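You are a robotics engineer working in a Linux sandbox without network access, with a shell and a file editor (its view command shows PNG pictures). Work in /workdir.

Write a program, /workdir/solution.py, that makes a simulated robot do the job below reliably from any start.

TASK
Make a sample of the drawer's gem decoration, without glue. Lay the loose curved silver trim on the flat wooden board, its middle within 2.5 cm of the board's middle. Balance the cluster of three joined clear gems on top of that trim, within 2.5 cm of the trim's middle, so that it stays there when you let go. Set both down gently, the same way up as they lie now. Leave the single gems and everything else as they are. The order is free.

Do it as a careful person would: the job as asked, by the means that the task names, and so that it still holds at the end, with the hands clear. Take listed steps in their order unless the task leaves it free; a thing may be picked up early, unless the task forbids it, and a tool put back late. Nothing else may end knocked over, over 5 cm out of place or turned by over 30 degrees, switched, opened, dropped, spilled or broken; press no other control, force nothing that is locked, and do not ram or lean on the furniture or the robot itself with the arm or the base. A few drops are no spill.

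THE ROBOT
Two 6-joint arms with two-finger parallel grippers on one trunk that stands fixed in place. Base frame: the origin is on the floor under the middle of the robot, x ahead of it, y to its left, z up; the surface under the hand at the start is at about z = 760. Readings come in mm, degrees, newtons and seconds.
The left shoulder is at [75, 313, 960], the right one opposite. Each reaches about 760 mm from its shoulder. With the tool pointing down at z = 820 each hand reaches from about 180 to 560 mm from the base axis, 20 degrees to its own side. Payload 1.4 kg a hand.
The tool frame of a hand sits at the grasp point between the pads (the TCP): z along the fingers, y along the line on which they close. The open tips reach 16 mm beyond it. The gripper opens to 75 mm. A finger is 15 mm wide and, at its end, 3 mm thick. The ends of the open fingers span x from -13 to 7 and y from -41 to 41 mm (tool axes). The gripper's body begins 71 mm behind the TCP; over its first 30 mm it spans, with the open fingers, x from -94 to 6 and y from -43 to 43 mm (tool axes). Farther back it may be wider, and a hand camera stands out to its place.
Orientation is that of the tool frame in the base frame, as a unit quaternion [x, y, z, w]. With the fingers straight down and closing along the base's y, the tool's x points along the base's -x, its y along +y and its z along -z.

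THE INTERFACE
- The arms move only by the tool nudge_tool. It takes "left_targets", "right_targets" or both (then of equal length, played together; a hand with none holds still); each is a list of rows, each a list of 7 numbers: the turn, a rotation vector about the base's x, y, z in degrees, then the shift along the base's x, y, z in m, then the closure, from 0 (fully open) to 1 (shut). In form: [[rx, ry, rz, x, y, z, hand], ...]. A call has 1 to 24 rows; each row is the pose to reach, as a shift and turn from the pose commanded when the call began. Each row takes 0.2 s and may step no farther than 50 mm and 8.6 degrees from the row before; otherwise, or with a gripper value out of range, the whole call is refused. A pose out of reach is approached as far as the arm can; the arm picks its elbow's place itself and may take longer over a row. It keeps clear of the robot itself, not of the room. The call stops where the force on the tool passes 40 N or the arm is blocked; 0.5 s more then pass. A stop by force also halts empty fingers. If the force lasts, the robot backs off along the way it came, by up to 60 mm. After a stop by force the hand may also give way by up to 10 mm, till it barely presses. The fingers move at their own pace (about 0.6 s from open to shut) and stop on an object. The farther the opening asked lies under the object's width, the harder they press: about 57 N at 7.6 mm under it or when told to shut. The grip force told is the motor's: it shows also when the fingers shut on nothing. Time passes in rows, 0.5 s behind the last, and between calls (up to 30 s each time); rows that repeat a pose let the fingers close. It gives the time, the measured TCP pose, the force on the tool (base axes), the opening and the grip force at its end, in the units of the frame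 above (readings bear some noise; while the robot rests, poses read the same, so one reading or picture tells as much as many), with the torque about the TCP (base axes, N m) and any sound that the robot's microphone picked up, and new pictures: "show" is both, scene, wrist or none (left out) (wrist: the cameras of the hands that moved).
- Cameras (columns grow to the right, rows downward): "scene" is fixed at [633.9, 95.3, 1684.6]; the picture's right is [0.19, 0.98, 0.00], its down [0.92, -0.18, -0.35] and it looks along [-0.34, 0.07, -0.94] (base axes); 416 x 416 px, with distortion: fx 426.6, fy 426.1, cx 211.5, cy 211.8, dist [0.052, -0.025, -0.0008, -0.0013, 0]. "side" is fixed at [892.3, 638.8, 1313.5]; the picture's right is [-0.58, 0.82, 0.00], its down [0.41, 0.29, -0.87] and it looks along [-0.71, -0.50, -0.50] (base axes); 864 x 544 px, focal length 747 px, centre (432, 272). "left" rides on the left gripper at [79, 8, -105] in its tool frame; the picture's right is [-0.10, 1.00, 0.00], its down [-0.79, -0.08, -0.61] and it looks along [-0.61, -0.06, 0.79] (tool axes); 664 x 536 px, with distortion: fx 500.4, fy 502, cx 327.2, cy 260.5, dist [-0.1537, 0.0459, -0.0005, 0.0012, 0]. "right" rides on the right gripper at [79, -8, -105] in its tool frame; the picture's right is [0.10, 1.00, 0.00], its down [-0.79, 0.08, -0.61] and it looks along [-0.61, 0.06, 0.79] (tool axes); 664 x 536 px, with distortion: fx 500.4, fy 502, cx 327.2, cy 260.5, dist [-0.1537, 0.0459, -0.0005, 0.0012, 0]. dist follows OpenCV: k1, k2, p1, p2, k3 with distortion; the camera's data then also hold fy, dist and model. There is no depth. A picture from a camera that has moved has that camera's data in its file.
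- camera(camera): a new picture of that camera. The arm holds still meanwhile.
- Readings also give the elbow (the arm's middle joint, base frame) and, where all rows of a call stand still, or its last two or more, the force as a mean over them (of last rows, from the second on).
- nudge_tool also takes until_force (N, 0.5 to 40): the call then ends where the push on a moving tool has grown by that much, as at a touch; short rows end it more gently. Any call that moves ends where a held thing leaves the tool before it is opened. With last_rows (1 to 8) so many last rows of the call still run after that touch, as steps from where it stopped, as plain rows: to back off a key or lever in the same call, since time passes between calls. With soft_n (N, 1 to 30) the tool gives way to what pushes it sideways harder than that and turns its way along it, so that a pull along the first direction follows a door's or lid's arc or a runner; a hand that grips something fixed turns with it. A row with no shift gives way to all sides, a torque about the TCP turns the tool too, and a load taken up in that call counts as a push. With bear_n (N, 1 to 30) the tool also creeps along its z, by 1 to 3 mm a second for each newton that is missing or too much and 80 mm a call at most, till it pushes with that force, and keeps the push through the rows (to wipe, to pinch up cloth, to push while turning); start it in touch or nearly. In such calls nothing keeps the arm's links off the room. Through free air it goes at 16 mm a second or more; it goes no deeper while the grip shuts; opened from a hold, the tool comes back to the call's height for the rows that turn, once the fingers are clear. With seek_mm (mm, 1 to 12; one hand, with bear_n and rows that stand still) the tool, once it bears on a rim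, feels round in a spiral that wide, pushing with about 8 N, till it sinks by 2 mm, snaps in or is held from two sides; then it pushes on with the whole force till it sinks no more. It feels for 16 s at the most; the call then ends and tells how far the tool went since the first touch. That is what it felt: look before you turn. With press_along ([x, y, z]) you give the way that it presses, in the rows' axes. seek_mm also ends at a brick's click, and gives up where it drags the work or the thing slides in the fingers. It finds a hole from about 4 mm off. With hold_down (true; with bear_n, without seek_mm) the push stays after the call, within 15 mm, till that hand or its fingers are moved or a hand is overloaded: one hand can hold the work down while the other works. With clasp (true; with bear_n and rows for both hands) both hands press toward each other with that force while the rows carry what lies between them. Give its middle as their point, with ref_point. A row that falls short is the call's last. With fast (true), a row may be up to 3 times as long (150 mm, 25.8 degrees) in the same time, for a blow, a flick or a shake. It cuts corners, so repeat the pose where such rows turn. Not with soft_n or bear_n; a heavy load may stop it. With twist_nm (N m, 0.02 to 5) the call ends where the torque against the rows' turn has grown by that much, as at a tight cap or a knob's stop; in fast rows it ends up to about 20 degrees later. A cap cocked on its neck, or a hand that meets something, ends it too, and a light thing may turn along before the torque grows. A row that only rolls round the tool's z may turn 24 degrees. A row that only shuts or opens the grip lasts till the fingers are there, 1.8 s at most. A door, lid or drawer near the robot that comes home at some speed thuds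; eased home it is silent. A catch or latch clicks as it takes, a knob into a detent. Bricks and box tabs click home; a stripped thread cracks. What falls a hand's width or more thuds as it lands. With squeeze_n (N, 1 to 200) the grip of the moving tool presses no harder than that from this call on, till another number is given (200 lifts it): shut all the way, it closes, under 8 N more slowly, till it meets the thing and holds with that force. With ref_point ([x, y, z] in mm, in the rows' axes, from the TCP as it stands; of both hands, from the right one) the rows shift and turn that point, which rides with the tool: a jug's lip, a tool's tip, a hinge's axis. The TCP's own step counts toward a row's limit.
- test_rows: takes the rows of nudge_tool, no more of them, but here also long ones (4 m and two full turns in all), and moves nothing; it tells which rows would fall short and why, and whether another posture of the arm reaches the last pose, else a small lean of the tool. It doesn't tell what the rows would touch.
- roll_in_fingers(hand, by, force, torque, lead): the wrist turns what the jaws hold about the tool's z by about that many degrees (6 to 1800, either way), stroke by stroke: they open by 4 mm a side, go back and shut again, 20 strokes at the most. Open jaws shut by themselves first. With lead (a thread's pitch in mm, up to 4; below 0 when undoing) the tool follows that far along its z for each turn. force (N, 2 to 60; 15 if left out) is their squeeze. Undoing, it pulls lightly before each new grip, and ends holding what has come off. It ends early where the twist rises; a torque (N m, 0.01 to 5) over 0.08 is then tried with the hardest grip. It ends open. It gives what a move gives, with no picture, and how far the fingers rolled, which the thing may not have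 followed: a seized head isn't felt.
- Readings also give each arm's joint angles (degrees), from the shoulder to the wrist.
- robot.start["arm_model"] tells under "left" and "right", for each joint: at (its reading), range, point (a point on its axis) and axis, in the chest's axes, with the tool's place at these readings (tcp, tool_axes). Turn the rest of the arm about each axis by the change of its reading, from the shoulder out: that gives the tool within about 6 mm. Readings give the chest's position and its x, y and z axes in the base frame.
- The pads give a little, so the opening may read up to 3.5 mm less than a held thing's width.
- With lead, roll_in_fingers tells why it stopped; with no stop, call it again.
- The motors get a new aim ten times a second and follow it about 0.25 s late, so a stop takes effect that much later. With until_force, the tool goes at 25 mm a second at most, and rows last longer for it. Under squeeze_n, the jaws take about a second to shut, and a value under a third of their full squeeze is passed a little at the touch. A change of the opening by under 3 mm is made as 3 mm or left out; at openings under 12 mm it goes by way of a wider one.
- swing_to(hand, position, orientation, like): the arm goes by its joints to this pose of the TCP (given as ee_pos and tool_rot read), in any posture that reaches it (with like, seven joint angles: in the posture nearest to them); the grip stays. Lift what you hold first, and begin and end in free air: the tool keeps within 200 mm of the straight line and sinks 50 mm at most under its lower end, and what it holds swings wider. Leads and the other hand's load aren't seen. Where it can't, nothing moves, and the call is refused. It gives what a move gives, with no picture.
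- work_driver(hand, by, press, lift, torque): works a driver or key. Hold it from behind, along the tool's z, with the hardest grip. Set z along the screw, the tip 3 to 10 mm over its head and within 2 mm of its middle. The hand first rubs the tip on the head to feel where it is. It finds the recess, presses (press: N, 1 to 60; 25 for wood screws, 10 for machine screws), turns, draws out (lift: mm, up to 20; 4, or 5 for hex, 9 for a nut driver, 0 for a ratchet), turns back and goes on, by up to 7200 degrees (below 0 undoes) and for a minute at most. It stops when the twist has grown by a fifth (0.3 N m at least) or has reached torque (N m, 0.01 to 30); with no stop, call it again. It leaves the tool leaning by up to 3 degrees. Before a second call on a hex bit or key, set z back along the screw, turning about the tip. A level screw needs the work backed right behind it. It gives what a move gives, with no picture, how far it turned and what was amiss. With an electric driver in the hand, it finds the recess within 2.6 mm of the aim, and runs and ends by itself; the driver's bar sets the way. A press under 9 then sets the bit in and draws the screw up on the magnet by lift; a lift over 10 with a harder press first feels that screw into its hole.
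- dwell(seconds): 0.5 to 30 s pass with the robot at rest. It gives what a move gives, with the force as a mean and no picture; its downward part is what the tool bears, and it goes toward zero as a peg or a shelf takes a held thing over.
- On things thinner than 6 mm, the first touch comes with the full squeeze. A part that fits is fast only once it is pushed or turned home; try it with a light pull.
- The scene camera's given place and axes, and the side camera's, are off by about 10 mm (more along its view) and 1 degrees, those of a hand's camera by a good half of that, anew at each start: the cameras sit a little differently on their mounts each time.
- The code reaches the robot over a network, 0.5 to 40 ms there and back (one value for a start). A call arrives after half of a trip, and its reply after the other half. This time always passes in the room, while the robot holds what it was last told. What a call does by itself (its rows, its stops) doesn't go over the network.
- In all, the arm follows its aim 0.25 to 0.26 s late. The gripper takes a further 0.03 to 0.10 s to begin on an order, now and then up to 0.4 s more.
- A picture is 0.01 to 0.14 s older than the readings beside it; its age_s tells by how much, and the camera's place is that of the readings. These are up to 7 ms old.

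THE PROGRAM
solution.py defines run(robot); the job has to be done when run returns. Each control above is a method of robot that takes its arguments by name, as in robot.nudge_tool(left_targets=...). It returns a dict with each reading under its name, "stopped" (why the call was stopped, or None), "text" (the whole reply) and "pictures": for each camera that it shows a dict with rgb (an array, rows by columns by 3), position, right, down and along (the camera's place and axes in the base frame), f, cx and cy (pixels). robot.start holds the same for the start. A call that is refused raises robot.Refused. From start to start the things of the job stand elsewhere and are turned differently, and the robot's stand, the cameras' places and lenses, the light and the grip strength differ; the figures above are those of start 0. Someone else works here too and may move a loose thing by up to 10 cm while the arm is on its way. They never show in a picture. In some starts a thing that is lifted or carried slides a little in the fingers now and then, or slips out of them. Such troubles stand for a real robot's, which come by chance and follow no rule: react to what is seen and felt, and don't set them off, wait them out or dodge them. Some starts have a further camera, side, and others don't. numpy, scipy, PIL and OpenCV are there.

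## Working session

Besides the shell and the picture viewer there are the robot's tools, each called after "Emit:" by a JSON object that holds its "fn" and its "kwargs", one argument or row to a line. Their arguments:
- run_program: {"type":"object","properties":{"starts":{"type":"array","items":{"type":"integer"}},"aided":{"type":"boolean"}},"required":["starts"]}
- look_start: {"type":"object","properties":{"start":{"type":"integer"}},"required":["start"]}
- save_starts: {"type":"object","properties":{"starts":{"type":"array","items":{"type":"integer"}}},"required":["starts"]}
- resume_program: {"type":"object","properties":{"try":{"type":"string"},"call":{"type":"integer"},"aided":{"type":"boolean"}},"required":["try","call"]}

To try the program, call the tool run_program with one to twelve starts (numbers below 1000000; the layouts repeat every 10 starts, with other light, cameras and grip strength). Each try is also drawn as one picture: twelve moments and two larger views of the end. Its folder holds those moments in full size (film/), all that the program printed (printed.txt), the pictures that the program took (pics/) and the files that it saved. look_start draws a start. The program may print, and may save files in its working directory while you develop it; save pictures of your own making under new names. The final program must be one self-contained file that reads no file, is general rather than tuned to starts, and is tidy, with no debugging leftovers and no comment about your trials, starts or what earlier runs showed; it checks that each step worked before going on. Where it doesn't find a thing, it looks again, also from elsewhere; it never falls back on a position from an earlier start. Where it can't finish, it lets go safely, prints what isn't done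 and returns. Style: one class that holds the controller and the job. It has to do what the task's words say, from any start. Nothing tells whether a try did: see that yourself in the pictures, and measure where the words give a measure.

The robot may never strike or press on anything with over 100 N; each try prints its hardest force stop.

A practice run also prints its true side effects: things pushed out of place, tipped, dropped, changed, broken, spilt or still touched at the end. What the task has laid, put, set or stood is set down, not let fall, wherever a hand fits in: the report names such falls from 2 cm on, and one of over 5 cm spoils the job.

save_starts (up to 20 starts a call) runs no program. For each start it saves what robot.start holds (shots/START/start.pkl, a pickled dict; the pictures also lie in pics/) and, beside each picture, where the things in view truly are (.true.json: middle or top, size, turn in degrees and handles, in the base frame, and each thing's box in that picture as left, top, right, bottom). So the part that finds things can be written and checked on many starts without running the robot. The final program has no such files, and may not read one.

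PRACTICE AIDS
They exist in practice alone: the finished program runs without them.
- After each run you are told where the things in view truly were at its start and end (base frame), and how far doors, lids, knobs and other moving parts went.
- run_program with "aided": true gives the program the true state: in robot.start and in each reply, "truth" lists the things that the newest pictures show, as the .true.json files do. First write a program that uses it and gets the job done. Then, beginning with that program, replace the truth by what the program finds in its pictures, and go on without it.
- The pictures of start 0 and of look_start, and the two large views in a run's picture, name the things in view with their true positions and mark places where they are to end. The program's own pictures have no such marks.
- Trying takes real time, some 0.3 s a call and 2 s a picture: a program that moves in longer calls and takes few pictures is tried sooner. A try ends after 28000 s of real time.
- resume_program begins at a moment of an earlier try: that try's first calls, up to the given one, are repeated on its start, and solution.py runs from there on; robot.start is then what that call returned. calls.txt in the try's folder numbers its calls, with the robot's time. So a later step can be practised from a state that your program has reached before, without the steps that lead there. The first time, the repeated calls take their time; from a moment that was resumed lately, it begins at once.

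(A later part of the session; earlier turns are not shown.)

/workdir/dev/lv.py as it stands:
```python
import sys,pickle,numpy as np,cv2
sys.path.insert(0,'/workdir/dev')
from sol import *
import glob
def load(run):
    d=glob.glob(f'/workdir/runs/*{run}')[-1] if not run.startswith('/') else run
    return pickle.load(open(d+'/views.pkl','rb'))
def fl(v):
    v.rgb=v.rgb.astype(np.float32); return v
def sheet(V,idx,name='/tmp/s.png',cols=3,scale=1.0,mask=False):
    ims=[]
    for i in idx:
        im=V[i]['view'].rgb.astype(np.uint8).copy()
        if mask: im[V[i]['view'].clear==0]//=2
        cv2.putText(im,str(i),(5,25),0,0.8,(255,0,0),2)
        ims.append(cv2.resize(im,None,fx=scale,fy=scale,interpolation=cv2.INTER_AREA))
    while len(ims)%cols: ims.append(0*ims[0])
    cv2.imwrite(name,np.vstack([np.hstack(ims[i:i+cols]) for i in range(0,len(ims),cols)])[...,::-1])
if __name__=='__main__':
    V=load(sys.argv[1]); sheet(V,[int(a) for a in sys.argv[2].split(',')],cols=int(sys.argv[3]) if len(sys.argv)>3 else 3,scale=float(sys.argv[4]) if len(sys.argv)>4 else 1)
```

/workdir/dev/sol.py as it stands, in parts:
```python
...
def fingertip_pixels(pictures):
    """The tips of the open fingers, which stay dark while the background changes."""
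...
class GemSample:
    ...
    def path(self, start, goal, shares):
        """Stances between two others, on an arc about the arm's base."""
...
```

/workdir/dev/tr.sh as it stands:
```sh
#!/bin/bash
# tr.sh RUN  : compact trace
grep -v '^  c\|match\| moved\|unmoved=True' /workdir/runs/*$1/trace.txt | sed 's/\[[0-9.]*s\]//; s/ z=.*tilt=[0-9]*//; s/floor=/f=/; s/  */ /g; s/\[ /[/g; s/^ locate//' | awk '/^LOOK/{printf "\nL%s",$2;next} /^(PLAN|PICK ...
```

Emit:
{"fn": "run_program", "kwargs": {
  "starts": [26,33,36,42,47,41,43,45,46,48,49,50],
  "aided": true
}}

```text
start 26: the program ran to its end; ended at 284 s after 106 calls; force stops 0; side effects: none; picture: runs/013_start26/film.png
truly, at the start (base frame, mm): silver trim middle [520.0, -49.0, 772.0], turned -90.0 degrees; trial board middle [382.0, 122.0, 764.0], turned 105.0 degrees; gem cluster middle [421.0, -100.0, 763.0], turned -175.0 degrees
truly, at the end (base frame, mm): silver trim middle [377.0, 120.0, 781.0], turned 16.0 degrees; trial board middle [382.0, 122.0, 764.0], turned 105.0 degrees; gem cluster middle [385.0, 122.0, 796.0], turned -179.0 degrees
truly, parts that move: glue gun switch slides from 0 (shut) to 10 (open) mm: 0 at the start, 0 to 0 on the way, 0 at the end
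Done: the trim lies on the board.
Done: the cluster lies on the trim.

start 33: the program ran to its end; ended at 431 s after 166 calls; force stops 0; side effects: none; picture: runs/013_start33/film.png
truly, at the start (base frame, mm): silver trim middle [539.0, 98.0, 772.0], turned -90.0 degrees; trial board middle [375.0, 275.0, 764.0], turned 87.0 degrees; gem cluster middle [447.0, -76.0, 763.0], turned -14.0 degrees; clear gem middle [628.0, 463.0, 767.0], turned -137.0 degrees
truly, at the end (base frame, mm): silver trim middle [375.0, 274.0, 781.0], turned -6.0 degrees; trial board middle [375.0, 275.0, 764.0], turned 87.0 degrees; gem cluster middle [383.0, 273.0, 796.0], turned 26.0 degrees; hot glue gun cord middle [546.0, -619.0, 771.0]
truly, parts that move: glue gun switch slides from 0 (shut) to 10 (open) mm: 0 at the start, 0 to 0 on the way, 0 at the end
Done: the trim lies on the board.
Done: the cluster lies on the trim.

start 36: the program ran to its end; ended at 253 s after 95 calls; force stops 0; side effects: none; picture: runs/013_start36/film.png
truly, at the start (base frame, mm): silver trim middle [520.0, -49.0, 772.0], turned -90.0 degrees; trial board middle [382.0, 122.0, 764.0], turned 105.0 degrees; gem cluster middle [421.0, -100.0, 763.0], turned -175.0 degrees; clear gem middle [628.0, 363.0, 767.0], turned -137.0 degrees; clear gem middle [649.0, 347.0, 767.0], turned -8.0 degrees; clear gem middle [636.0, 388.0, 767.0], turned 154.0 degrees; white dish middle [655.0, 375.0, 773.0], turned -90.0 degrees; clear gem middle [657.0, 371.0, 767.0], turned -133.0 degrees; clear gem middle [664.0, 393.0, 767.0], turned -67.0 degrees; clear gem middle [685.0, 377.0, 767.0], turned -128.0 degrees
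truly, at the end (base frame, mm): silver trim middle [379.0, 119.0, 781.0], turned 15.0 degrees; trial board middle [382.0, 122.0, 764.0], turned 105.0 degrees; gem cluster middle [384.0, 121.0, 796.0], turned 180.0 degrees
truly, parts that move: glue gun switch slides from 0 (shut) to 10 (open) mm: 0 at the start, 0 to 0 on the way, 0 at the end
Done: the trim lies on the board.
Done: the cluster lies on the trim.

start 42: the program ran to its end; ended at 252 s after 99 calls; force stops 0; side effects: none; picture: runs/013_start42/film.png
truly, at the start (base frame, mm): silver trim middle [503.0, -60.0, 772.0], turned -90.0 degrees; trial board middle [403.0, 164.0, 764.0], turned -6.0 degrees; gem cluster middle [437.0, 3.0, 763.0], turned -83.0 degrees; clear gem middle [578.0, 413.0, 767.0], turned -137.0 degrees; clear gem middle [599.0, 397.0, 767.0], turned -8.0 degrees; glue gun switch middle [655.0, -302.0, 887.0], slid to 0.0 (shut 0.0, open 10.0); clear gem middle [586.0, 438.0, 767.0], turned 154.0 degrees; clear gem middle [607.0, 421.0, 767.0], turned -133.0 degrees; white dish middle [605.0, 425.0, 773.0], turned -90.0 degrees; clear gem middle [614.0, 443.0, 767.0], turned -67.0 degrees; glue stick middle [655.0, -352.0, 893.0], turned -90.0 degrees; clear gem middle [635.0, 427.0, 767.0], turned -128.0 degrees; hot glue gun middle [655.0, -328.0, 832.0], turned 90.0 degrees; glue gun trigger middle [655.0, -330.0, 808.0], slid to -0.0 (shut 0.0, open 14.0); silicone mat middle [655.0, -300.0, 761.0], turned -90.0 degrees
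truly, at the end (base frame, mm): silver trim middle [404.0, 166.0, 781.0], turned -96.0 degrees; trial board middle [403.0, 164.0, 764.0], turned -6.0 degrees; gem cluster middle [406.0, 158.0, 796.0], turned 54.0 degrees; hot glue gun cord middle [496.0, -669.0, 771.0]; glue stick middle [655.0, -352.0, 893.0], turned -90.0 degrees
truly, parts that move: glue gun switch slides from 0 (shut) to 10 (open) mm: 0 at the start, 0 to 0 on the way, 0 at the end; glue gun trigger slides from 0 (shut) to 14 (open) mm: -0 at the start, -0 to -0 on the way, -0 at the end
Done: the trim lies on the board.
Done: the cluster lies on the trim.

start 47: the program ran to its end; ended at 235 s after 92 calls; force stops 0; side effects: none; picture: runs/013_start47/film.png
truly, at the start (base frame, mm): silver trim middle [436.0, 126.0, 772.0], turned -90.0 degrees; trial board middle [290.0, 100.0, 764.0], turned -90.0 degrees; gem cluster middle [269.0, -46.0, 763.0], turned 2.0 degrees; clear gem middle [528.0, 413.0, 767.0], turned -137.0 degrees; clear gem middle [549.0, 397.0, 767.0], turned -8.0 degrees; clear gem middle [536.0, 438.0, 767.0], turned 154.0 degrees; clear gem middle [557.0, 421.0, 767.0], turned -133.0 degrees; white dish middle [555.0, 425.0, 773.0], turned -90.0 degrees; clear gem middle [564.0, 443.0, 767.0], turned -67.0 degrees; clear gem middle [585.0, 427.0, 767.0], turned -128.0 degrees; wooden block middle [670.0, 400.0, 772.0], turned -80.0 degrees; glue gun switch middle [605.0, -302.0, 887.0], slid to 0.0 (shut 0.0, open 10.0); black gem middle [532.0, 555.0, 767.0], turned 67.0 degrees; orange gem middle [559.0, 559.0, 767.0], turned -83.0 degrees; wooden block middle [710.0, 375.0, 772.0], turned -110.0 degrees; hot glue gun middle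 [605.0, -328.0, 832.0], turned 90.0 degrees
truly, at the end (base frame, mm): silver trim middle [289.0, 103.0, 781.0], turned 176.0 degrees; trial board middle [290.0, 100.0, 764.0], turned -90.0 degrees; gem cluster middle [282.0, 98.0, 796.0], turned -33.0 degrees; glue stick middle [605.0, -352.0, 893.0], turned -90.0 degrees; hot glue gun cord middle [446.0, -669.0, 771.0]; glue gun switch middle [605.0, -302.0, 887.0], slid to 0.0 (shut 0.0, open 10.0); hot glue gun middle [605.0, -328.0, 832.0], turned 90.0 degrees; glue gun trigger middle [605.0, -330.0, 808.0], slid to -0.0 (shut 0.0, open 14.0); clear gem middle [528.0, 413.0, 767.0], turned -137.0 degrees; clear gem middle [549.0, 397.0, 767.0], turned -8.0 degrees
truly, parts that move: glue gun switch slides from 0 (shut) to 10 (open) mm: 0 at the start, 0 to 0 on the way, 0 at the end; glue gun trigger slides from 0 (shut) to 14 (open) mm: -0 at the start, -0 to -0 on the way, -0 at the end
Done: the trim lies on the board.
Done: the cluster lies on the trim.

start 41: the program ran to its end; ended at 411 s after 157 calls; force stops 0; side effects: none; picture: runs/013_start41/film.png
truly, at the start (base frame, mm): silver trim middle [454.0, 16.0, 772.0], turned -90.0 degrees; trial board middle [294.0, 199.0, 764.0], turned 64.0 degrees; gem cluster middle [340.0, -181.0, 763.0], turned -113.0 degrees; clear gem middle [528.0, 413.0, 767.0], turned -137.0 degrees; clear gem middle [549.0, 397.0, 767.0], turned -8.0 degrees; clear gem middle [557.0, 421.0, 767.0], turned -133.0 degrees; clear gem middle [536.0, 438.0, 767.0], turned 154.0 degrees; white dish middle [555.0, 425.0, 773.0], turned -90.0 degrees
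truly, at the end (base frame, mm): silver trim middle [294.0, 199.0, 781.0], turned -29.0 degrees; trial board middle [294.0, 199.0, 764.0], turned 64.0 degrees; gem cluster middle [294.0, 197.0, 796.0], turned -56.0 degrees; hot glue gun cord middle [446.0, -669.0, 771.0]; hot glue gun middle [605.0, -328.0, 832.0], turned 90.0 degrees; glue gun trigger middle [605.0, -330.0, 808.0], slid to -0.0 (shut 0.0, open 14.0); clear gem middle [528.0, 413.0, 767.0], turned -137.0 degrees; clear gem middle [549.0, 397.0, 767.0], turned -8.0 degrees; silicone mat middle [605.0, -300.0, 761.0], turned -90.0 degrees
truly, parts that move: glue gun switch slides from 0 (shut) to 10 (open) mm: 0 at the start, 0 to 0 on the way, 0 at the end; glue gun trigger slides from 0 (shut) to 14 (open) mm: -0 at the start, -0 to -0 on the way, -0 at the end
Done: the trim lies on the board.
Done: the cluster lies on the trim.

start 43: the program ran to its end; ended at 477 s after 169 calls; force stops 0; side effects: none; picture: runs/013_start43/film.png
truly, at the start (base frame, mm): silver trim middle [539.0, 98.0, 772.0], turned -90.0 degrees; trial board middle [375.0, 275.0, 764.0], turned 87.0 degrees; gem cluster middle [447.0, -76.0, 763.0], turned -14.0 degrees
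truly, at the end (base frame, mm): silver trim middle [373.0, 275.0, 781.0], turned -6.0 degrees; trial board middle [375.0, 275.0, 764.0], turned 87.0 degrees; gem cluster middle [384.0, 274.0, 796.0], turned 5.0 degrees; hot glue gun cord middle [546.0, -619.0, 771.0]
truly, parts that move: glue gun switch slides from 0 (shut) to 10 (open) mm: 0 at the start, 0 to 0 on the way, 0 at the end; glue gun trigger slides from 0 (shut) to 14 (open) mm: -0 at the start, -0 to -0 on the way, -0 at the end
Trouble: the trim is not where it was seen; looking again.
Done: the trim lies on the board.
Done: the cluster lies on the trim.

start 45: the program ran to its end; ended at 381 s after 129 calls; force stops 0; side effects: none; picture: runs/013_start45/film.png
truly, at the start (base frame, mm): silver trim middle [451.0, 78.0, 772.0], turned -90.0 degrees; trial board middle [283.0, 131.0, 764.0], turned 78.0 degrees; gem cluster middle [373.0, -145.0, 763.0], turned 18.0 degrees; clear gem middle [528.0, 413.0, 767.0], turned -137.0 degrees; clear gem middle [549.0, 397.0, 767.0], turned -8.0 degrees; clear gem middle [557.0, 421.0, 767.0], turned -133.0 degrees; clear gem middle [536.0, 438.0, 767.0], turned 154.0 degrees; white dish middle [555.0, 425.0, 773.0], turned -90.0 degrees; glue gun switch middle [605.0, -302.0, 887.0], slid to 0.0 (shut 0.0, open 10.0); clear gem middle [564.0, 443.0, 767.0], turned -67.0 degrees; clear gem middle [585.0, 427.0, 767.0], turned -128.0 degrees; hot glue gun middle [605.0, -328.0, 832.0], turned 90.0 degrees; glue gun trigger middle [605.0, -330.0, 808.0], slid to -0.0 (shut 0.0, open 14.0); silicone mat middle [605.0, -300.0, 761.0], turned -90.0 degrees; wooden block middle [670.0, 400.0, 772.0], turned -80.0 degrees
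truly, at the end (base frame, mm): silver trim middle [282.0, 132.0, 781.0], turned -15.0 degrees; trial board middle [283.0, 131.0, 764.0], turned 78.0 degrees; gem cluster middle [290.0, 127.0, 796.0], turned 60.0 degrees; clear gem middle [528.0, 413.0, 767.0], turned -137.0 degrees; clear gem middle [536.0, 438.0, 767.0], turned 154.0 degrees; glue gun switch middle [605.0, -302.0, 887.0], slid to 0.0 (shut 0.0, open 10.0); clear gem middle [549.0, 397.0, 767.0], turned -8.0 degrees; white dish middle [555.0, 425.0, 773.0], turned -90.0 degrees; clear gem middle [557.0, 421.0, 767.0], turned -133.0 degrees; hot glue gun middle [605.0, -328.0, 832.0], turned 90.0 degrees; silicone mat middle [605.0, -300.0, 761.0], turned -90.0 degrees
truly, parts that move: glue gun switch slides from 0 (shut) to 10 (open) mm: 0 at the start, 0 to 0 on the way, 0 at the end; glue gun trigger slides from 0 (shut) to 14 (open) mm: -0 at the start, -0 to -0 on the way, -0 at the end
Done: the trim lies on the board.
Done: the cluster lies on the trim.

start 46: the program ran to its end; ended at 298 s after 107 calls; force stops 0; side effects: none; picture: runs/013_start46/film.png
truly, at the start (base frame, mm): silver trim middle [520.0, -49.0, 772.0], turned -90.0 degrees; trial board middle [382.0, 122.0, 764.0], turned 105.0 degrees; gem cluster middle [421.0, -100.0, 763.0], turned -175.0 degrees; clear gem middle [628.0, 363.0, 767.0], turned -137.0 degrees; clear gem middle [649.0, 347.0, 767.0], turned -8.0 degrees; clear gem middle [636.0, 388.0, 767.0], turned 154.0 degrees; white dish middle [655.0, 375.0, 773.0], turned -90.0 degrees; clear gem middle [657.0, 371.0, 767.0], turned -133.0 degrees; clear gem middle [664.0, 393.0, 767.0], turned -67.0 degrees;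 clear gem middle [685.0, 377.0, 767.0], turned -128.0 degrees
truly, at the end (base frame, mm): silver trim middle [379.0, 129.0, 781.0], turned 0.0 degrees; trial board middle [382.0, 122.0, 764.0], turned 105.0 degrees; gem cluster middle [386.0, 130.0, 796.0], turned 177.0 degrees
truly, parts that move: glue gun switch slides from 0 (shut) to 10 (open) mm: 0 at the start, 0 to 0 on the way, 0 at the end; glue gun trigger slides from 0 (shut) to 14 (open) mm: -0 at the start, -0 to -0 on the way, -0 at the end
Done: the trim lies on the board.
Done: the cluster lies on the trim.

start 48: the program ran to its end; ended at 721 s after 239 calls; force stops 0; side effects: none; picture: runs/013_start48/film.png
truly, at the start (base frame, mm): silver trim middle [497.0, -34.0, 772.0], turned -90.0 degrees; trial board middle [367.0, 131.0, 764.0], turned -91.0 degrees; gem cluster middle [308.0, -173.0, 763.0], turned -98.0 degrees; glue gun switch middle [655.0, -302.0, 887.0], slid to 0.0 (shut 0.0, open 10.0); glue stick middle [655.0, -352.0, 893.0], turned -90.0 degrees; hot glue gun middle [655.0, -328.0, 832.0], turned 90.0 degrees; glue gun trigger middle [655.0, -330.0, 808.0], slid to -0.0 (shut 0.0, open 14.0)
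truly, at the end (base frame, mm): silver trim middle [331.0, 146.0, 781.0], turned -35.0 degrees; trial board middle [350.0, 138.0, 764.0], turned -92.0 degrees; gem cluster middle [331.0, 126.0, 796.0], turned -74.0 degrees; clear gem middle [578.0, 413.0, 767.0], turned -137.0 degrees; glue gun switch middle [655.0, -302.0, 887.0], slid to 0.0 (shut 0.0, open 10.0); clear gem middle [586.0, 438.0, 767.0], turned 154.0 degrees; clear gem middle [599.0, 397.0, 767.0], turned -8.0 degrees; white dish middle [605.0, 425.0, 773.0], turned -90.0 degrees; glue stick middle [655.0, -352.0, 893.0], turned -90.0 degrees; clear gem middle [607.0, 421.0, 767.0], turned -133.0 degrees; hot glue gun middle [655.0, -328.0, 832.0], turned 90.0 degrees; clear gem middle [614.0, 443.0, 767.0], turned -67.0 degrees
truly, parts that move: glue gun switch slides from 0 (shut) to 10 (open) mm: 0 at the start, 0 to 0 on the way, 0 at the end; glue gun trigger slides from 0 (shut) to 14 (open) mm: -0 at the start, -0 to -0 on the way, -0 at the end
Trouble: the fingers have not shut on the cluster; looking again.
Trouble: the hand does not get to where it is sent; looking again.
Giving up: not found: cluster.
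Not done: the trim is not in its place on the board.
Not done: the cluster is not in its place on the trim.

start 49: the program ran to its end; ended at 305 s after 111 calls; force stops 0; side effects: none; picture: runs/013_start49/film.png
truly, at the start (base frame, mm): silver trim middle [519.0, 124.0, 772.0], turned -90.0 degrees; trial board middle [333.0, 70.0, 764.0], turned 81.0 degrees; gem cluster middle [471.0, -95.0, 763.0], turned 100.0 degrees; clear gem middle [578.0, 413.0, 767.0], turned -137.0 degrees; clear gem middle [599.0, 397.0, 767.0], turned -8.0 degrees; clear gem middle [586.0, 438.0, 767.0], turned 154.0 degrees; white dish middle [605.0, 425.0, 773.0], turned -90.0 degrees; clear gem middle [607.0, 421.0, 767.0], turned -133.0 degrees; clear gem middle [614.0, 443.0, 767.0], turned -67.0 degrees
truly, at the end (base frame, mm): silver trim middle [334.0, 71.0, 781.0], turned 169.0 degrees; trial board middle [333.0, 70.0, 764.0], turned 81.0 degrees; gem cluster middle [324.0, 73.0, 796.0], turned -99.0 degrees; clear gem middle [578.0, 413.0, 767.0], turned -137.0 degrees; clear gem middle [586.0, 438.0, 767.0], turned 154.0 degrees; clear gem middle [599.0, 397.0, 767.0], turned -8.0 degrees; white dish middle [605.0, 425.0, 773.0], turned -90.0 degrees; clear gem middle [607.0, 421.0, 767.0], turned -133.0 degrees; glue stick middle [655.0, -352.0, 893.0], turned -90.0 degrees
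truly, parts that move: glue gun trigger slides from 0 (shut) to 14 (open) mm: -0 at the start, -0 to -0 on the way, -0 at the end
Done: the trim lies on the board.
Done: the cluster lies on the trim.

start 50: the program ran to its end; ended at 247 s after 96 calls; force stops 0; side effects: none; picture: runs/013_start50/film.png
truly, at the start (base frame, mm): silver trim middle [518.0, 146.0, 772.0], turned -90.0 degrees; trial board middle [346.0, 73.0, 764.0], turned -102.0 degrees; gem cluster middle [385.0, -109.0, 763.0], turned 135.0 degrees; clear gem middle [578.0, 413.0, 767.0], turned -137.0 degrees; clear gem middle [599.0, 397.0, 767.0], turned -8.0 degrees; clear gem middle [586.0, 438.0, 767.0], turned 155.0 degrees; clear gem middle [607.0, 421.0, 767.0], turned -133.0 degrees; white dish middle [605.0, 425.0, 773.0], turned -90.0 degrees; clear gem middle [614.0, 443.0, 767.0], turned -67.0 degrees; hot glue gun middle [655.0, -328.0, 832.0], turned 90.0 degrees; glue stick middle [655.0, -352.0, 893.0], turned -90.0 degrees; clear gem middle [635.0, 427.0, 767.0], turned -128.0 degrees; silicone mat middle [655.0, -300.0, 761.0], turned -90.0 degrees
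truly, at the end (base frame, mm): silver trim middle [343.0, 69.0, 781.0], turned -17.0 degrees; trial board middle [346.0, 73.0, 764.0], turned -102.0 degrees; gem cluster middle [348.0, 69.0, 796.0], turned -164.0 degrees; hot glue gun cord middle [496.0, -669.0, 771.0]
Done: the trim lies on the board.
Done: the cluster lies on the trim.
```

```bash
cd /workdir; dev/tr.sh 013_start48 260 | head -70
```

```text
L0 | board False pose=[0. 0. 0.] f=None  | learn trim unmoved=False  | trim True pose=[528.6 -20.8 7. ] f=760.0 err=[31.6 20.2 7. ]  | learn cluster unmoved=False  | cluster True pose=[327. -170. -36.] f=760.0 err=[16.1 3.4 2. ] 
L1 | learn board unmoved=False  | board True pose=[368.5 139.1 -88.7] f=760.0 err=[1.5 8.1 2.3] 
PLAN trim right grasp=[0. 0. 0.] lean=20.0 spot=None 
L2 | board True pose=[381. 142.6 -88.9] f=760.0 err=[14. 11.6 2.1] 
L3 | board True pose=[382.3 149.7 -89.2] f=760.0 err=[15.3 18.7 1.8] 
L4 | learn board unmoved=False  | board True pose=[406.6 190.4 -87.8] f=760.0 err=[39.6 59.4 3.2] 
L5 | learn board unmoved=False  | board True pose=[387.6 170.4 -89.7] f=760.0 err=[20.6 39.4 1.3] 
L6 | board True pose=[376.2 142.7 -91. ] f=760.0 err=[9.2 11.7 -0. ]  | board True pose=[379.7 145.6 -92.8] f=760.0 err=[12.7 14.6 -1.8]  | learn board unmoved=False  | board True pose=[383.8 147.4 -92.8] f=760.0 err=[16.8 16.4 -1.8]  | learn board unmoved=Fal
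CALIBRATED [0.1 0.1 0.2 0.2 0.6 3.4 0. 0. -0. 0.6 0.9 -0. 0.1 -1.2 0.1 0.6 -0.4 -1.2 -0. -0.3 0.1 -13.1 8.7 19.6] 
PLAN trim right grasp=[0. 0. 0.] lean=20.0 spot=None 
L7 | trim True pose=[520.9 -33. 2. ] f=760.0 err=[23.9 8. 2. ] REL=[12.9 -5.2 2. ] 
L8 | trim True pose=[522. -32.3 4.2] f=760.0 err=[25. 8.7 4.2] REL=[14. -4.4 4.2] 
PICKED True w=26.7 
L9 | inhand grasp=[0. 0. 0.] truth=(array([378.3, 107. , 65. ]), 797.0, 5) stance=[381.9 144.8 794.2 74.2 20. 0.5]  | learn board unmoved=False  | board True pose=[366. 164. -86.] f=760.0 err=[-1. 33. 5.] 
L10 | inhand grasp=[0. 0. 0.] truth=(array([370.6, 123.6, 70. ]), 795.0, 4) stance=[372.2 161.7 793.1 79.2 19.9 -0.5]  | learn board unmoved=False  | board True pose=[365.9 166. -86. ] f=760.0 err=[-1.1 35. 5. ] 
 touched goal=[371.3 163.3 778.6 64. 20. 0. ] off=[0.6 1.9 1.7 0.2 0.5 -0.1] 
PUT 
L11 | learn board unmoved=False  | board True pose=[387.9 171. -91. ] f=760.0 err=[20.9 40. 0. ]  | trim True pose=[382.5 160.7 56.1] f=769.0 err=[16.9 31. 3.1] REL=[-9.5 -2.3 3.1] 
PLAN cluster right grasp=[0. 3.5 0. ] lean=0.0 spot=[350. -90. -36.5] 
L12 | cluster True pose=[319.4 -173.8 -36.3] f=760.0 err=[8.5 -0.4 1.7] REL=[-41.7 6.6 1.7] 
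L13 | cluster True pose=[316.9 -171.1 -35.5] f=760.0 err=[6. 2.3 2.5] REL=[-39.3 9.5 2.5] 
 touched goal=[318.9 -168.2 762. -35.5 0. 0. ] off=[0.3 0.1 2.1 -0.1 -0.1 0.1] 
 !! pick RuntimeError('the fingers have not shut on the cluster')
L14 | board False pose=[387.9 171. -91. ] f=760.0 err=[20.9 40. 0. ]  | trim False pose=[382.2 160.6 56.5] f=769.0 err=[16.6 30.8 3.5] REL=[-9.9 -2.1 3.5]  | cluster True pose=[322.4 -151.6 -19.6] f=760.0 err=[10.5 5. 2.4] REL=[-33.1 15.1 2.4] 
PLAN cluster left grasp=[3. -1.8 420. ] lean=0.0 spot=None 
L15 | board True pose=[374.7 139.4 -90.3] f=760.0 err=[7.7 8.4 0.7] 
L16 | board True pose=[376.2 140. -90.7] f=760.0 err=[9.2 9. 0.3] 
L17 | board True pose=[377.2 140.2 -90.6] f=760.0 err=[10.2 9.2 0.4] 
L18 | board True pose=[377.2 140.7 -90.8] f=760.0 err=[10.2 9.7 0.2] 
L19 | board True pose=[377.7 139.7 -90.7] f=760.0 err=[10.7 8.7 0.3]  | board True pose=[377.9 139.1 -90.8] f=760.0 err=[10.9 8.1 0.2]  | board True pose=[377.7 138.9 -91.1] f=760.0 err=[10.7 7.9 -0.1]  | board True pose=[377.8 138.9 -91. ] f=760.0 err=[10.8 7
CALIBRATED [-0.2 0.1 0.5 -0.5 -0.6 -2.5 0. 0. -0. 0.6 0.9 -0. -0. -1.2 0.2 10.1 5.7 -2.1 -0.1 0. 0.6 3.3 -4.5 7.3] 
PLAN cluster left grasp=[3. -1.8 420. ] lean=0.0 spot=None 
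L20 | cluster True pose=[320.7 -154.1 -20.5] f=760.0 err=[8.8 2.5 1.5] REL=[-2.2 1.7 1.4] 
L21 | cluster True pose=[320.7 -153.8 -21.3] f=760.0 err=[8.8 2.8 0.7] REL=[-1.7 1.7 0.6] 
 touched goal=[322.9 -156.5 762. 398.7 0. 0. ] off=[-0.8 1. 0.4 -360.3 0.1 0.3] 
PICKED True w=35.6 
L22 | inhand grasp=[1.5 -2.7 420. ] truth=(array([381.7, 90.1, 113. ]), 812.0, 1) stance=[394.1 92.1 810.9 52.4 0.2 -0.1] 
L23 | inhand grasp=[1.5 -2.7 420. ] truth=(array([369.6, 151.3, 117. ]), 813.0, 1) stance=[382.9 152.9 811. 56.4 0. 0.3]  | learn trim unmoved=False  | trim True pose=[363.2 117.4 46. ] f=769.0 err=[-2.4 -12.4 -7. ] REL=[-21. -0.7 -7.1] 
L24 | inhand grasp=[0.9 -5.2 424. ] truth=(array([368.6, 154.3, 117. ]), 812.0, 2) stance=[380.1 154.9 808.4 56.4 0.7 1.3] 
L25 | inhand grasp=[1.1 -4.3 420. ] truth=(array([352.8, 117.8, 107. ]), 816.0, 1) stance=[364.3 117.1 812.4 46.1 0.2 -0. ]  | learn trim unmoved=False  | trim True pose=[308.9 76.1 -124. ] f=760.0 err=[-46.9 -58. -180. ] REL=[-83.6 11.9 179.9] 
 !! move RuntimeError('the hand does not get to where it is sent')
 !! put RuntimeError('the hand does not get to where it is sent')
 touched goal=[349.9 125. 762.3 46. -0.3 3.4] off=[0.7 -0.4 31.1 -0.1 0.1 -0.1] 
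L26 | learn board unmoved=False  | board True pose=[360. 141.9 -91.7] f=760.0 err=[10. 3.9 0.3]  | learn trim unmoved=False  | trim True pose=[347. 145.8 55. ] f=769.0 err=[10.2 3.8 0. ] REL=[0.1 -0.2 -0.3]  | cluster False pose=[345.1 132.2 -374.1] f=769.0 er
L27 | board True pose=[360.1 142.7 -91.5] f=760.0 err=[10.1 4.7 0.5]  | trim True pose=[347. 146.9 55.5] f=769.0 err=[10.3 4.9 0.5] REL=[0.3 -0. 0.1]  | cluster False pose=[345.1 132.2 -374.1] f=769.0 err=[11.3 5.4 -0.1] REL=[0.5 -1.3 -0.6] 
L28 | board True pose=[359.8 142.6 -91.6] f=760.0 err=[9.8 4.6 0.4]  | trim True pose=[346.6 146.6 55.5] f=769.0 err=[9.9 4.6 0.5] REL=[0.2 -0. 0.1]  | cluster False pose=[345.1 132.2 -374.1] f=769.0 err=[11.3 5.4 -0.1] REL=[0.5 -1.6 -0.5] 
L29 | board True pose=[360.2 142.7 -91.5] f=760.0 err=[10.2 4.7 0.5]  | trim True pose=[347.1 146.6 55.6] f=769.0 err=[10.4 4.6 0.6] REL=[0.2 -0.1 0.1]  | cluster False pose=[345.1 132.2 -374.1] f=769.0 err=[11.3 5.4 -0.1] REL=[0.5 -1.2 -0.6] 
L30 | cluster False pose=[345.1 132.2 -374.1] f=None 
L31 | cluster False pose=[345.1 132.2 -374.1] f=None 
L32 | cluster False pose=[345.1 132.2 -374.1] f=None 
L33 | cluster False pose=[345.1 132.2 -374.1] f=None 
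L34 | cluster False pose=[345.1 132.2 -374.1] f=None 
L35 | cluster False pose=[345.1 132.2 -374.1] f=None 
L36 | cluster False pose=[345.1 132.2 -374.1] f=None 
L37 | cluster False pose=[345.1 132.2 -374.1] f=None 
L38 | cluster False pose=[345.1 132.2 -374.1] f=None 
L39 | cluster False pose=[345.1 132.2 -374.1] f=None 
L40 | cluster False pose=[345.1 132.2 -374.1] f=None 
L41 | cluster False pose=[345.1 132.2 -374.1] f=None 
L42 | cluster False pose=[345.1 132.2 -374.1] f=None 
L43 | cluster False pose=[345.1 132.2 -374.1] f=None 
L44 | cluster False pose=[345.1 132.2 -374.1] f=None 
L45 | cluster False pose=[345.1 132.2 -374.1] f=None 
L46 | cluster False pose=[345.1 132.2 -374.1] f=None 
L47 | cluster False pose=[345.1 132.2 -374.1] f=None 
L48 | cluster False pose=[345.1 132.2 -374.1] f=None 
L49 | cluster False pose=[345.1 132.2 -374.1] f=None 
L50 | cluster False pose=[345.1 132.2 -374.1] f=None 
L51 | cluster False pose=[345.1 132.2 -374.1] f=None 
```

View /workdir/runs/013_start48/film.png

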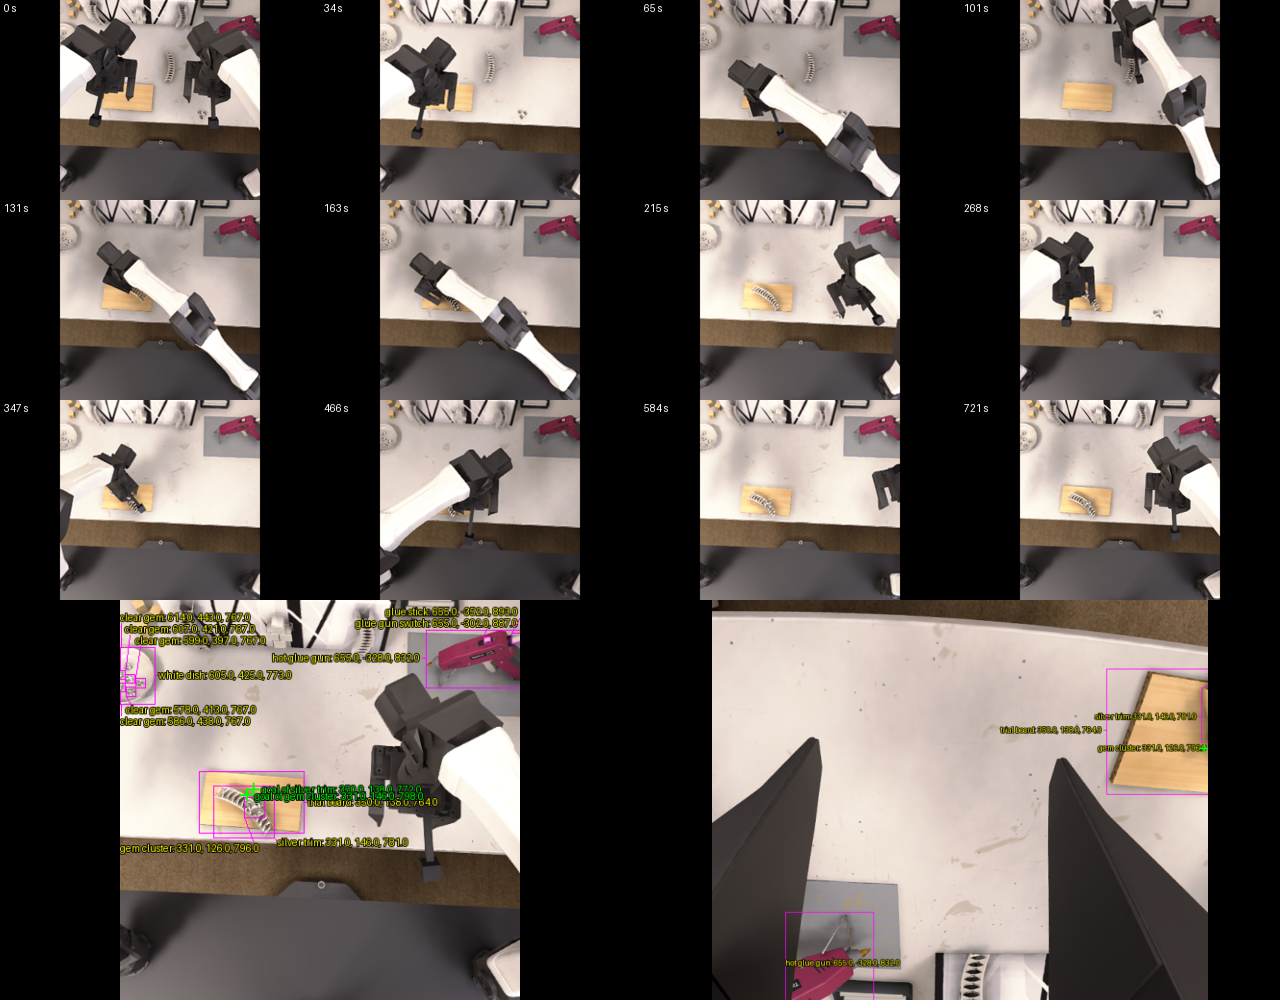

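```bash
cd /workdir/dev && cat > /tmp/c1.py <<'E'
import sys; sys.path.insert(0,'/workdir/dev')
from lv import *
import json
run=sys.argv[1]; V=load(run)
d=glob.glob(f'/workdir/runs/*{run}')[-1]
import os; print(sorted(os.listdir(d+'/pics'))[:8])
idx=[int(a) for a in sys.argv[2].split(',')]
ims=[]
for side in ('right','left'):
    p0=cv2.imread(glob.glob(d+f'/pics/000_{side}*.png')[0])[...,::-1] if glob.glob(d+f'/pics/000_{side}*.png') else None
    pics=[p0] if p0 is not None else []
    for i,e in enumerate(V):
        if e['view'].arm.side==side and len(pics)<7:
            pics.append(e['view'].rgb); print(side,i,fingertip_pixels(pics).round(1).tolist(), e['state'][e['view'].arm.state][18:24].round(1))
sheet(V,idx,cols=3,scale=.7)
E
python3 /tmp/c1.py 013_start48 0,2,3,4,5,6; grep -n "match board\|LOOK\|learn" ../runs/013_start48/trace.txt | head -70 | cut -c1-120
```

```text
['000_left.json', '000_left.png', '000_right.json', '000_right.png', '000_scene.json', '000_scene.png', '000_side.json', '000_side.png']
right 0 [[133.4, 183.2], [468.6, 210.8]] [ -0.2  -0.1  -0.1 -11.3   7.9  15.6]
right 2 [[133.4, 183.2], [468.6, 210.8]] [ -0.2  -0.1  -0.1 -11.3   7.9  15.6]
right 3 [[133.4, 183.2], [468.6, 210.8]] [ -0.2  -0.2  -0.1 -10.9   7.9  15.3]
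right 4 [[133.4, 183.2], [468.6, 210.8]] [  0.   -0.2  -0.1 -10.6   8.3  14.8]
right 5 [[133.4, 183.2], [468.6, 211.0]] [  0.1   0.   -0.1 -10.6   8.3  13.9]
right 6 [[133.4, 183.2], [468.5, 211.0]] [  0.1  -0.1  -0.1 -10.9   8.4  15.1]
left 1 [[199.1, 238.8], [484.4, 214.0]] [ 0.1  0.1  0.2  3.2 -4.5  6.6]
left 15 [[199.1, 238.8], [484.4, 214.0]] [ 0.1  0.1  0.2  3.1 -4.5  6.7]
left 16 [[199.1, 239.0], [484.4, 214.0]] [-0.1 -0.1  0.2  3.8 -4.7  6.6]
left 17 [[199.1, 239.0], [484.4, 214.0]] [-0.1 -0.1  0.2  3.8 -4.7  6.6]
left 18 [[199.1, 239.0], [484.4, 214.0]] [-0.  -0.1  0.2  3.7 -4.6  6.7]
left 19 [[199.2, 239.0], [484.4, 214.0]] [-0.  -0.   0.2  3.7 -4.5  6.5]
9:LOOK 0 
10:     match board any fl=760 -> [335.  80.  12.] q=0.79 share=0.71
11:     match board fine fl=760 -> [331.8  85.5  10. ] q=0.73 share=0.66
15:   learn trim unmoved=False 
19:   learn cluster unmoved=False 
30:LOOK 1 
31:     match board any fl=760 -> [365. 140.  90.] q=1.11 share=0.96
32:     match board fine fl=760 -> [365. 142.  91.] q=1.03 share=0.96
33:   learn board unmoved=False 
45:LOOK 2 
46:     match board fine fl=760 -> [372.4 143.2 -88.7] q=0.68 share=0.91
47:     match board any fl=760 -> [378.5 144.1  90. ] q=0.80 share=0.90
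48:     match board fine fl=760 -> [376.5 144.1  90. ] q=0.70 share=0.90
49:   learn board unmoved=True 
54:LOOK 3 
55:     match board fine fl=760 -> [381.  142.6 -88.9] q=0.65 share=0.90
56:     match board any fl=760 -> [381.  142.6  90. ] q=0.76 share=0.90
57:     match board fine fl=760 -> [381.  142.6  90. ] q=0.65 share=0.90
58:   learn board unmoved=True 
63:LOOK 4 
64:     match board fine fl=760 -> [380.2 151.6 -89.2] q=0.56 share=0.97
65:     match board any fl=760 -> [407.3 194.7  90. ] q=0.64 share=1.00
66:     match board fine fl=760 -> [405.3 192.7  90. ] q=0.60 share=0.99
67:   learn board unmoved=False 
72:LOOK 5 
73:     match board fine fl=760 -> [402.8 186.3 -95.8] q=0.42 share=0.99
74:     match board any fl=760 -> [386.6 170.4  90. ] q=1.00 share=0.86
75:     match board fine fl=760 -> [386.6 170.4  90. ] q=0.90 share=0.85
76:   learn board unmoved=False 
81:LOOK 6 
82:     match board fine fl=760 -> [391.6 166.5 -88.7] q=0.57 share=1.00
83:     match board any fl=760 -> [392.6 130.4  90. ] q=0.96 share=0.94
84:     match board fine fl=760 -> [392.6 130.4  92. ] q=0.90 share=0.93
85:   learn board unmoved=True 
87:     match board fine fl=760 -> [377.9 143.2 -91.8] q=0.61 share=0.94
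88:     match board any fl=760 -> [405.9 137.2  84. ] q=0.69 share=0.96
89:     match board fine fl=760 -> [404.1 139.4  86. ] q=0.62 share=0.95
90:   learn board unmoved=True 
92:     match board fine fl=760 -> [383.8 147.4 -92.8] q=0.67 share=0.89
93:     match board any fl=760 -> [384.7 145.6  84. ] q=0.77 share=0.90
94:     match board fine fl=760 -> [384.7 145.6  85. ] q=0.68 share=0.89
95:   learn board unmoved=False 
97:     match board fine fl=760 -> [387.9 149.2 -93.8] q=0.65 share=0.99
98:     match board any fl=760 -> [388.8 147.4  84. ] q=0.74 share=1.00
99:     match board fine fl=760 -> [391.  149.2  84. ] q=0.67 share=1.00
100:   learn board unmoved=False 
102:     match board fine fl=760 -> [387.4 153.6 -93. ] q=0.74 share=0.75
103:     match board any fl=760 -> [381.  164.2  90. ] q=1.07 share=0.78
104:     match board fine fl=760 -> [381.  164.2  88. ] q=0.97 share=0.78
105:   learn board unmoved=False 
107:     match board fine fl=760 -> [378.9 160.2 -92. ] q=0.81 share=1.00
108:     match board any fl=760 -> [376.  144.2  90. ] q=1.01 share=0.97
109:     match board fine fl=760 -> [378.  144.2  89. ] q=0.95 share=0.96
110:   learn board unmoved=False 
118:LOOK 7 
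122:   learn trim unmoved=True 
127:LOOK 8 
131:   learn trim unmoved=True 
146:LOOK 9 
148:     match board fine fl=760 -> [374.1 148.2 -85. ] q=0.57 share=0.31
149:     match board any fl=760 -> [368.  164.2  96. ] q=0.98 share=0.35
150:     match board fine fl=760 -> [366. 164.  94.] q=0.85 share=0.36
151:   learn board unmoved=False 
156:LOOK 10 
158:     match board fine fl=760 -> [365.9 166.  -86. ] q=0.82 share=0.29
159:     match board any fl=760 -> [276. 259. 102.] q=0.76 share=0.43
160:     match board fine fl=760 -> [274.1 258.5 101. ] q=0.72 share=0.44
161:   learn board unmoved=False 
189:LOOK 11 
190:     match board fine fl=760 -> [369.9 166.2 -84. ] q=0.43 share=0.88
```

View /tmp/s.png

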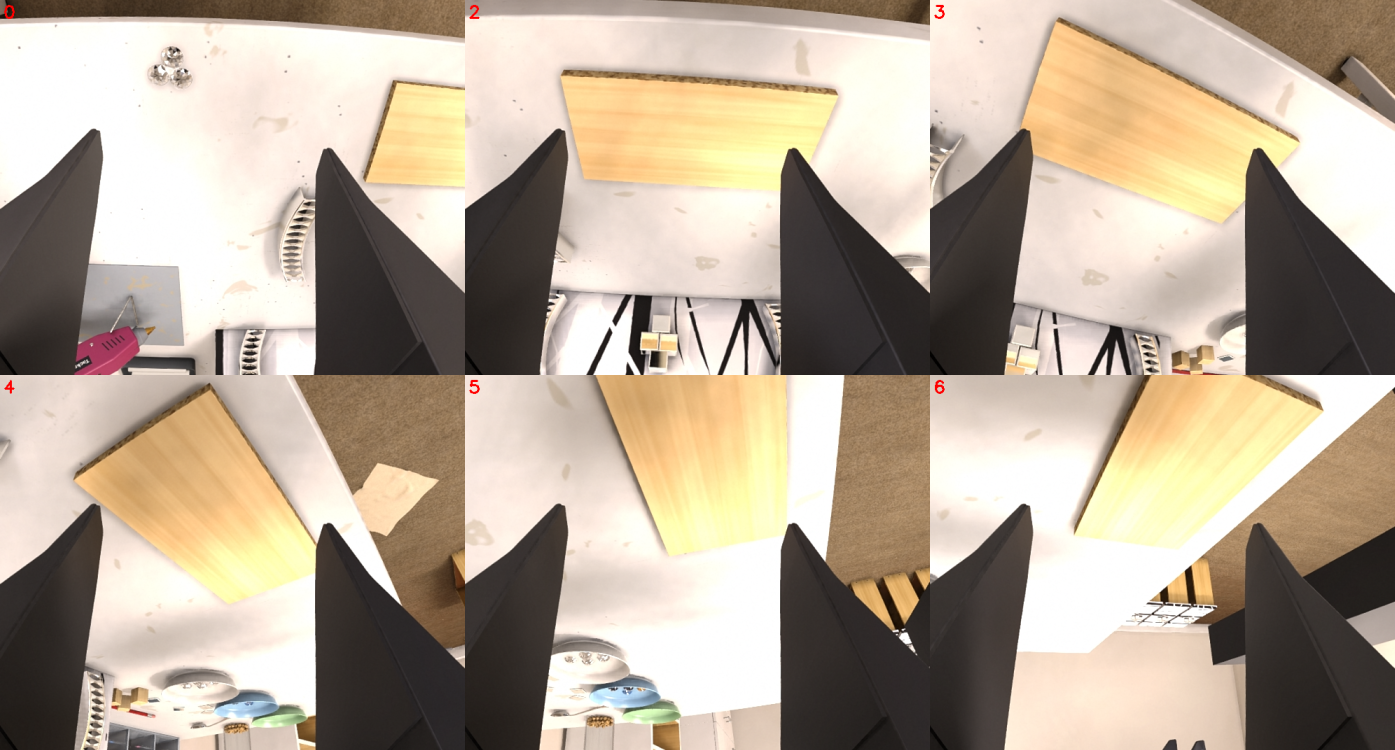

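```bash
cd /workdir && cat runs/013_start48/pics/000_right.json; echo; cat runs/013_start48/pics/000_left.json; echo; python3 - <<'E'
import sys; sys.path.insert(0,'/workdir/dev')
from lv import *
import re
for f in sorted(glob.glob('runs/01[13]_*/trace.txt')):
    for l in open(f):
        if l.startswith('CALIBRATED'):
            v=np.array([float(x) for x in re.search(r'\[(.*?)\]',l).group(1).split()])
            print(f[5:16],v[3:6],v[15:18],v[18:21],v[21:24])
E
```

```text
{"position": [229.8, -134.7, 1100.9], "right": [-0.1032, 0.9947, -0.0027], "down": [0.7812, 0.0828, 0.6189], "along": [0.6157, 0.0617, -0.7855], "f": 500.4, "cx": 327.2, "cy": 260.5, "fy": 502.0, "dist": [-0.1537, 0.0459, -0.0005, 0.0012, 0], "model": "radial", "age_s": 0.083}
{"position": [229.1, 138.1, 1113.8], "right": [0.1011, 0.9949, 0.0045], "down": [0.7821, -0.0822, 0.6177], "along": [0.6149, -0.0589, -0.7864], "f": 500.4, "cx": 327.2, "cy": 260.5, "fy": 502.0, "dist": [-0.1537, 0.0459, -0.0005, 0.0012, 0], "model": "radial", "age_s": 0.101}
011_start26 [-0.1 -0.7 -1.7] [ 4.5  0.  -3.3] [ 0.5  0.1 -0.3] [-5.  -2.6  5.7]
011_start29 [ 2.8 -1.1  2.1] [ 7.1  0.  -3.1] [-0.2 -0.2 -0.6] [ 5.9 -1.3  1.4]
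011_start29 [-2.4  2.6 -3.6] [-9.9  0.7 -2.3] [-0.1  0.4 -0.1] [ 4.4 12.1  4.5]
011_start31 [-0.8 -2.4 -1.5] [ 4.9  0.1 -2.7] [ 0.2 -0.   0.2] [ 5.5 -1.5 -5.3]
011_start31 [ 1.4 -0.8 -0.8] [ 7.8 -0.8 -2.3] [-0.3 -0.2 -0.4] [-6.5  5.6 -0.5]
011_start33 [ 1.6 -0.1 -1.1] [ 5.5 -0.  -2.8] [ 0.1 -0.2 -0.1] [ 9.  -5.4 -8. ]
011_start33 [-2.  -1.3  2. ] [-2.4 -1.4 -2.9] [ 0.4 -0.2  0.3] [-3.8 -5.1 -2.5]
011_start35 [ 3.2 -0.3 -1.7] [ 6.3 -0.  -3.3] [-0.  -0.5  0.7] [-6.5 -3.8 10.5]
011_start35 [-1.6 -0.5 -3.5] [-6.6  0.5 -1.9] [ 0.1 -0.4  0.1] [  9.6   5.5 -10.9]
011_start36 [-0.3 -0.6 -1.5] [ 5.  -0.1 -2.9] [ 0.3 -0.4  0.4] [  1.6  -7.  -11.3]
011_start40 [0.6 2.2 1.6] [ 4.6 -0.1 -2.4] [ 0.3  0.2 -0. ] [-12.7   3.1   7.6]
011_start42 [-1.6  0.2 -0.3] [ 4.4  0.1 -2.2] [-0.3 -0.1 -0.1] [-4.4 -5.   4.7]
011_start42 [ 1.  -1.  -3.8] [11.4 -0.3 -3.3] [ 0.1 -0.1 -0.6] [-7.   2.6  3.2]
011_start44 [ 0.9  0.4 -2.5] [ 5.2  0.1 -2.9] [ 0.4 -0.3  0.4] [ 4.8 -1.2 -0.2]
011_start44 [ 1.   0.3 -2.8] [ 5.   1.5 -3.4] [ 0.5  0.3 -1. ] [-2.3  6.7  0.9]
011_start47 [ 2.2 -0.2  1.8] [ 5.5 -0.  -3.4] [-0.2  0.4 -0.2] [ 4.4 -5.3 -0.3]
013_start26 [-0.2 -0.6 -1.6] [ 4.4  0.  -2.8] [ 0.6  0.1 -0.3] [-4.9 -2.5  5.7]
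013_start33 [ 1.6 -0.1 -1.2] [ 5.5 -0.  -2.8] [ 0.1 -0.2 -0.1] [ 9.  -5.3 -8. ]
013_start33 [-2.1 -1.4  1.9] [-2.9 -1.1 -2.9] [ 0.3 -0.1  0.2] [-4.  -5.2 -2.6]
013_start36 [-0.4 -0.7 -1.4] [ 5.1 -0.1 -2.9] [ 0.4 -0.4  0.4] [  1.7  -6.9 -11.2]
013_start41 [-0.7 -2.4 -1.2] [ 5.   0.2 -2.6] [-0.4  0.   0.2] [ 1.5 -3.6 -4.3]
013_start41 [ 1.4 -0.7 -0.8] [ 8.2 -1.2 -2.3] [ 0.5  0.1 -0. ] [-0.5  1.6 -3.3]
013_start42 [-1.6  0.3 -0.2] [ 4.4  0.1 -2.1] [-0.2 -0.2 -0. ] [-4.3 -4.9  4.8]
013_start43 [ 1.6 -0.2 -1.5] [ 5.3 -0.  -2.9] [-0.4 -0.5 -0. ] [-2.6 -1.2  2.4]
013_start43 [-2.1 -1.2  1.9] [-3.8 -0.6 -2.9] [ 0.3 -0.3 -0.1] [-3.7  1.4  7.5]
013_start45 [ 3.2 -0.2 -1.3] [ 6.2 -0.1 -3.4] [-0.   1.  -0.4] [-2.4  2.2  1.2]
013_start45 [-1.5 -0.5 -3.5] [-6.2  0.7 -1.9] [ 0.1  0.2 -0.2] [-1.2 -5.2  4.7]
013_start46 [-0.2 -0.7 -1.6] [ 4.3  0.3 -3.2] [ 0.6  0.1 -0.3] [-9.   4.   2.6]
013_start47 [ 2.2 -0.2  1.8] [ 5.4 -0.  -3.4] [-0.2  0.4 -0.2] [ 4.3 -5.3 -0.4]
013_start48 [0.2 0.6 3.4] [ 0.6 -0.4 -1.2] [-0.  -0.3  0.1] [-13.1   8.7  19.6]
013_start48 [-0.5 -0.6 -2.5] [10.1  5.7 -2.1] [-0.1  0.   0.6] [ 3.3 -4.5  7.3]
013_start49 [ 2.9 -1.1  1.8] [ 5.8 -0.1 -3.2] [-0.   0.1  0. ] [-4.  -4.6  6.8]
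013_start49 [-2.4  2.5 -3.6] [-9.5  1.  -2. ] [ 0.3 -0.  -0. ] [-3.5 -1.3 -6.3]
013_start50 [0.5 2.3 1.8] [ 4.5 -0.1 -2.3] [ 0.4  0.2 -0.2] [ 0.9 -1.9  1.5]
```

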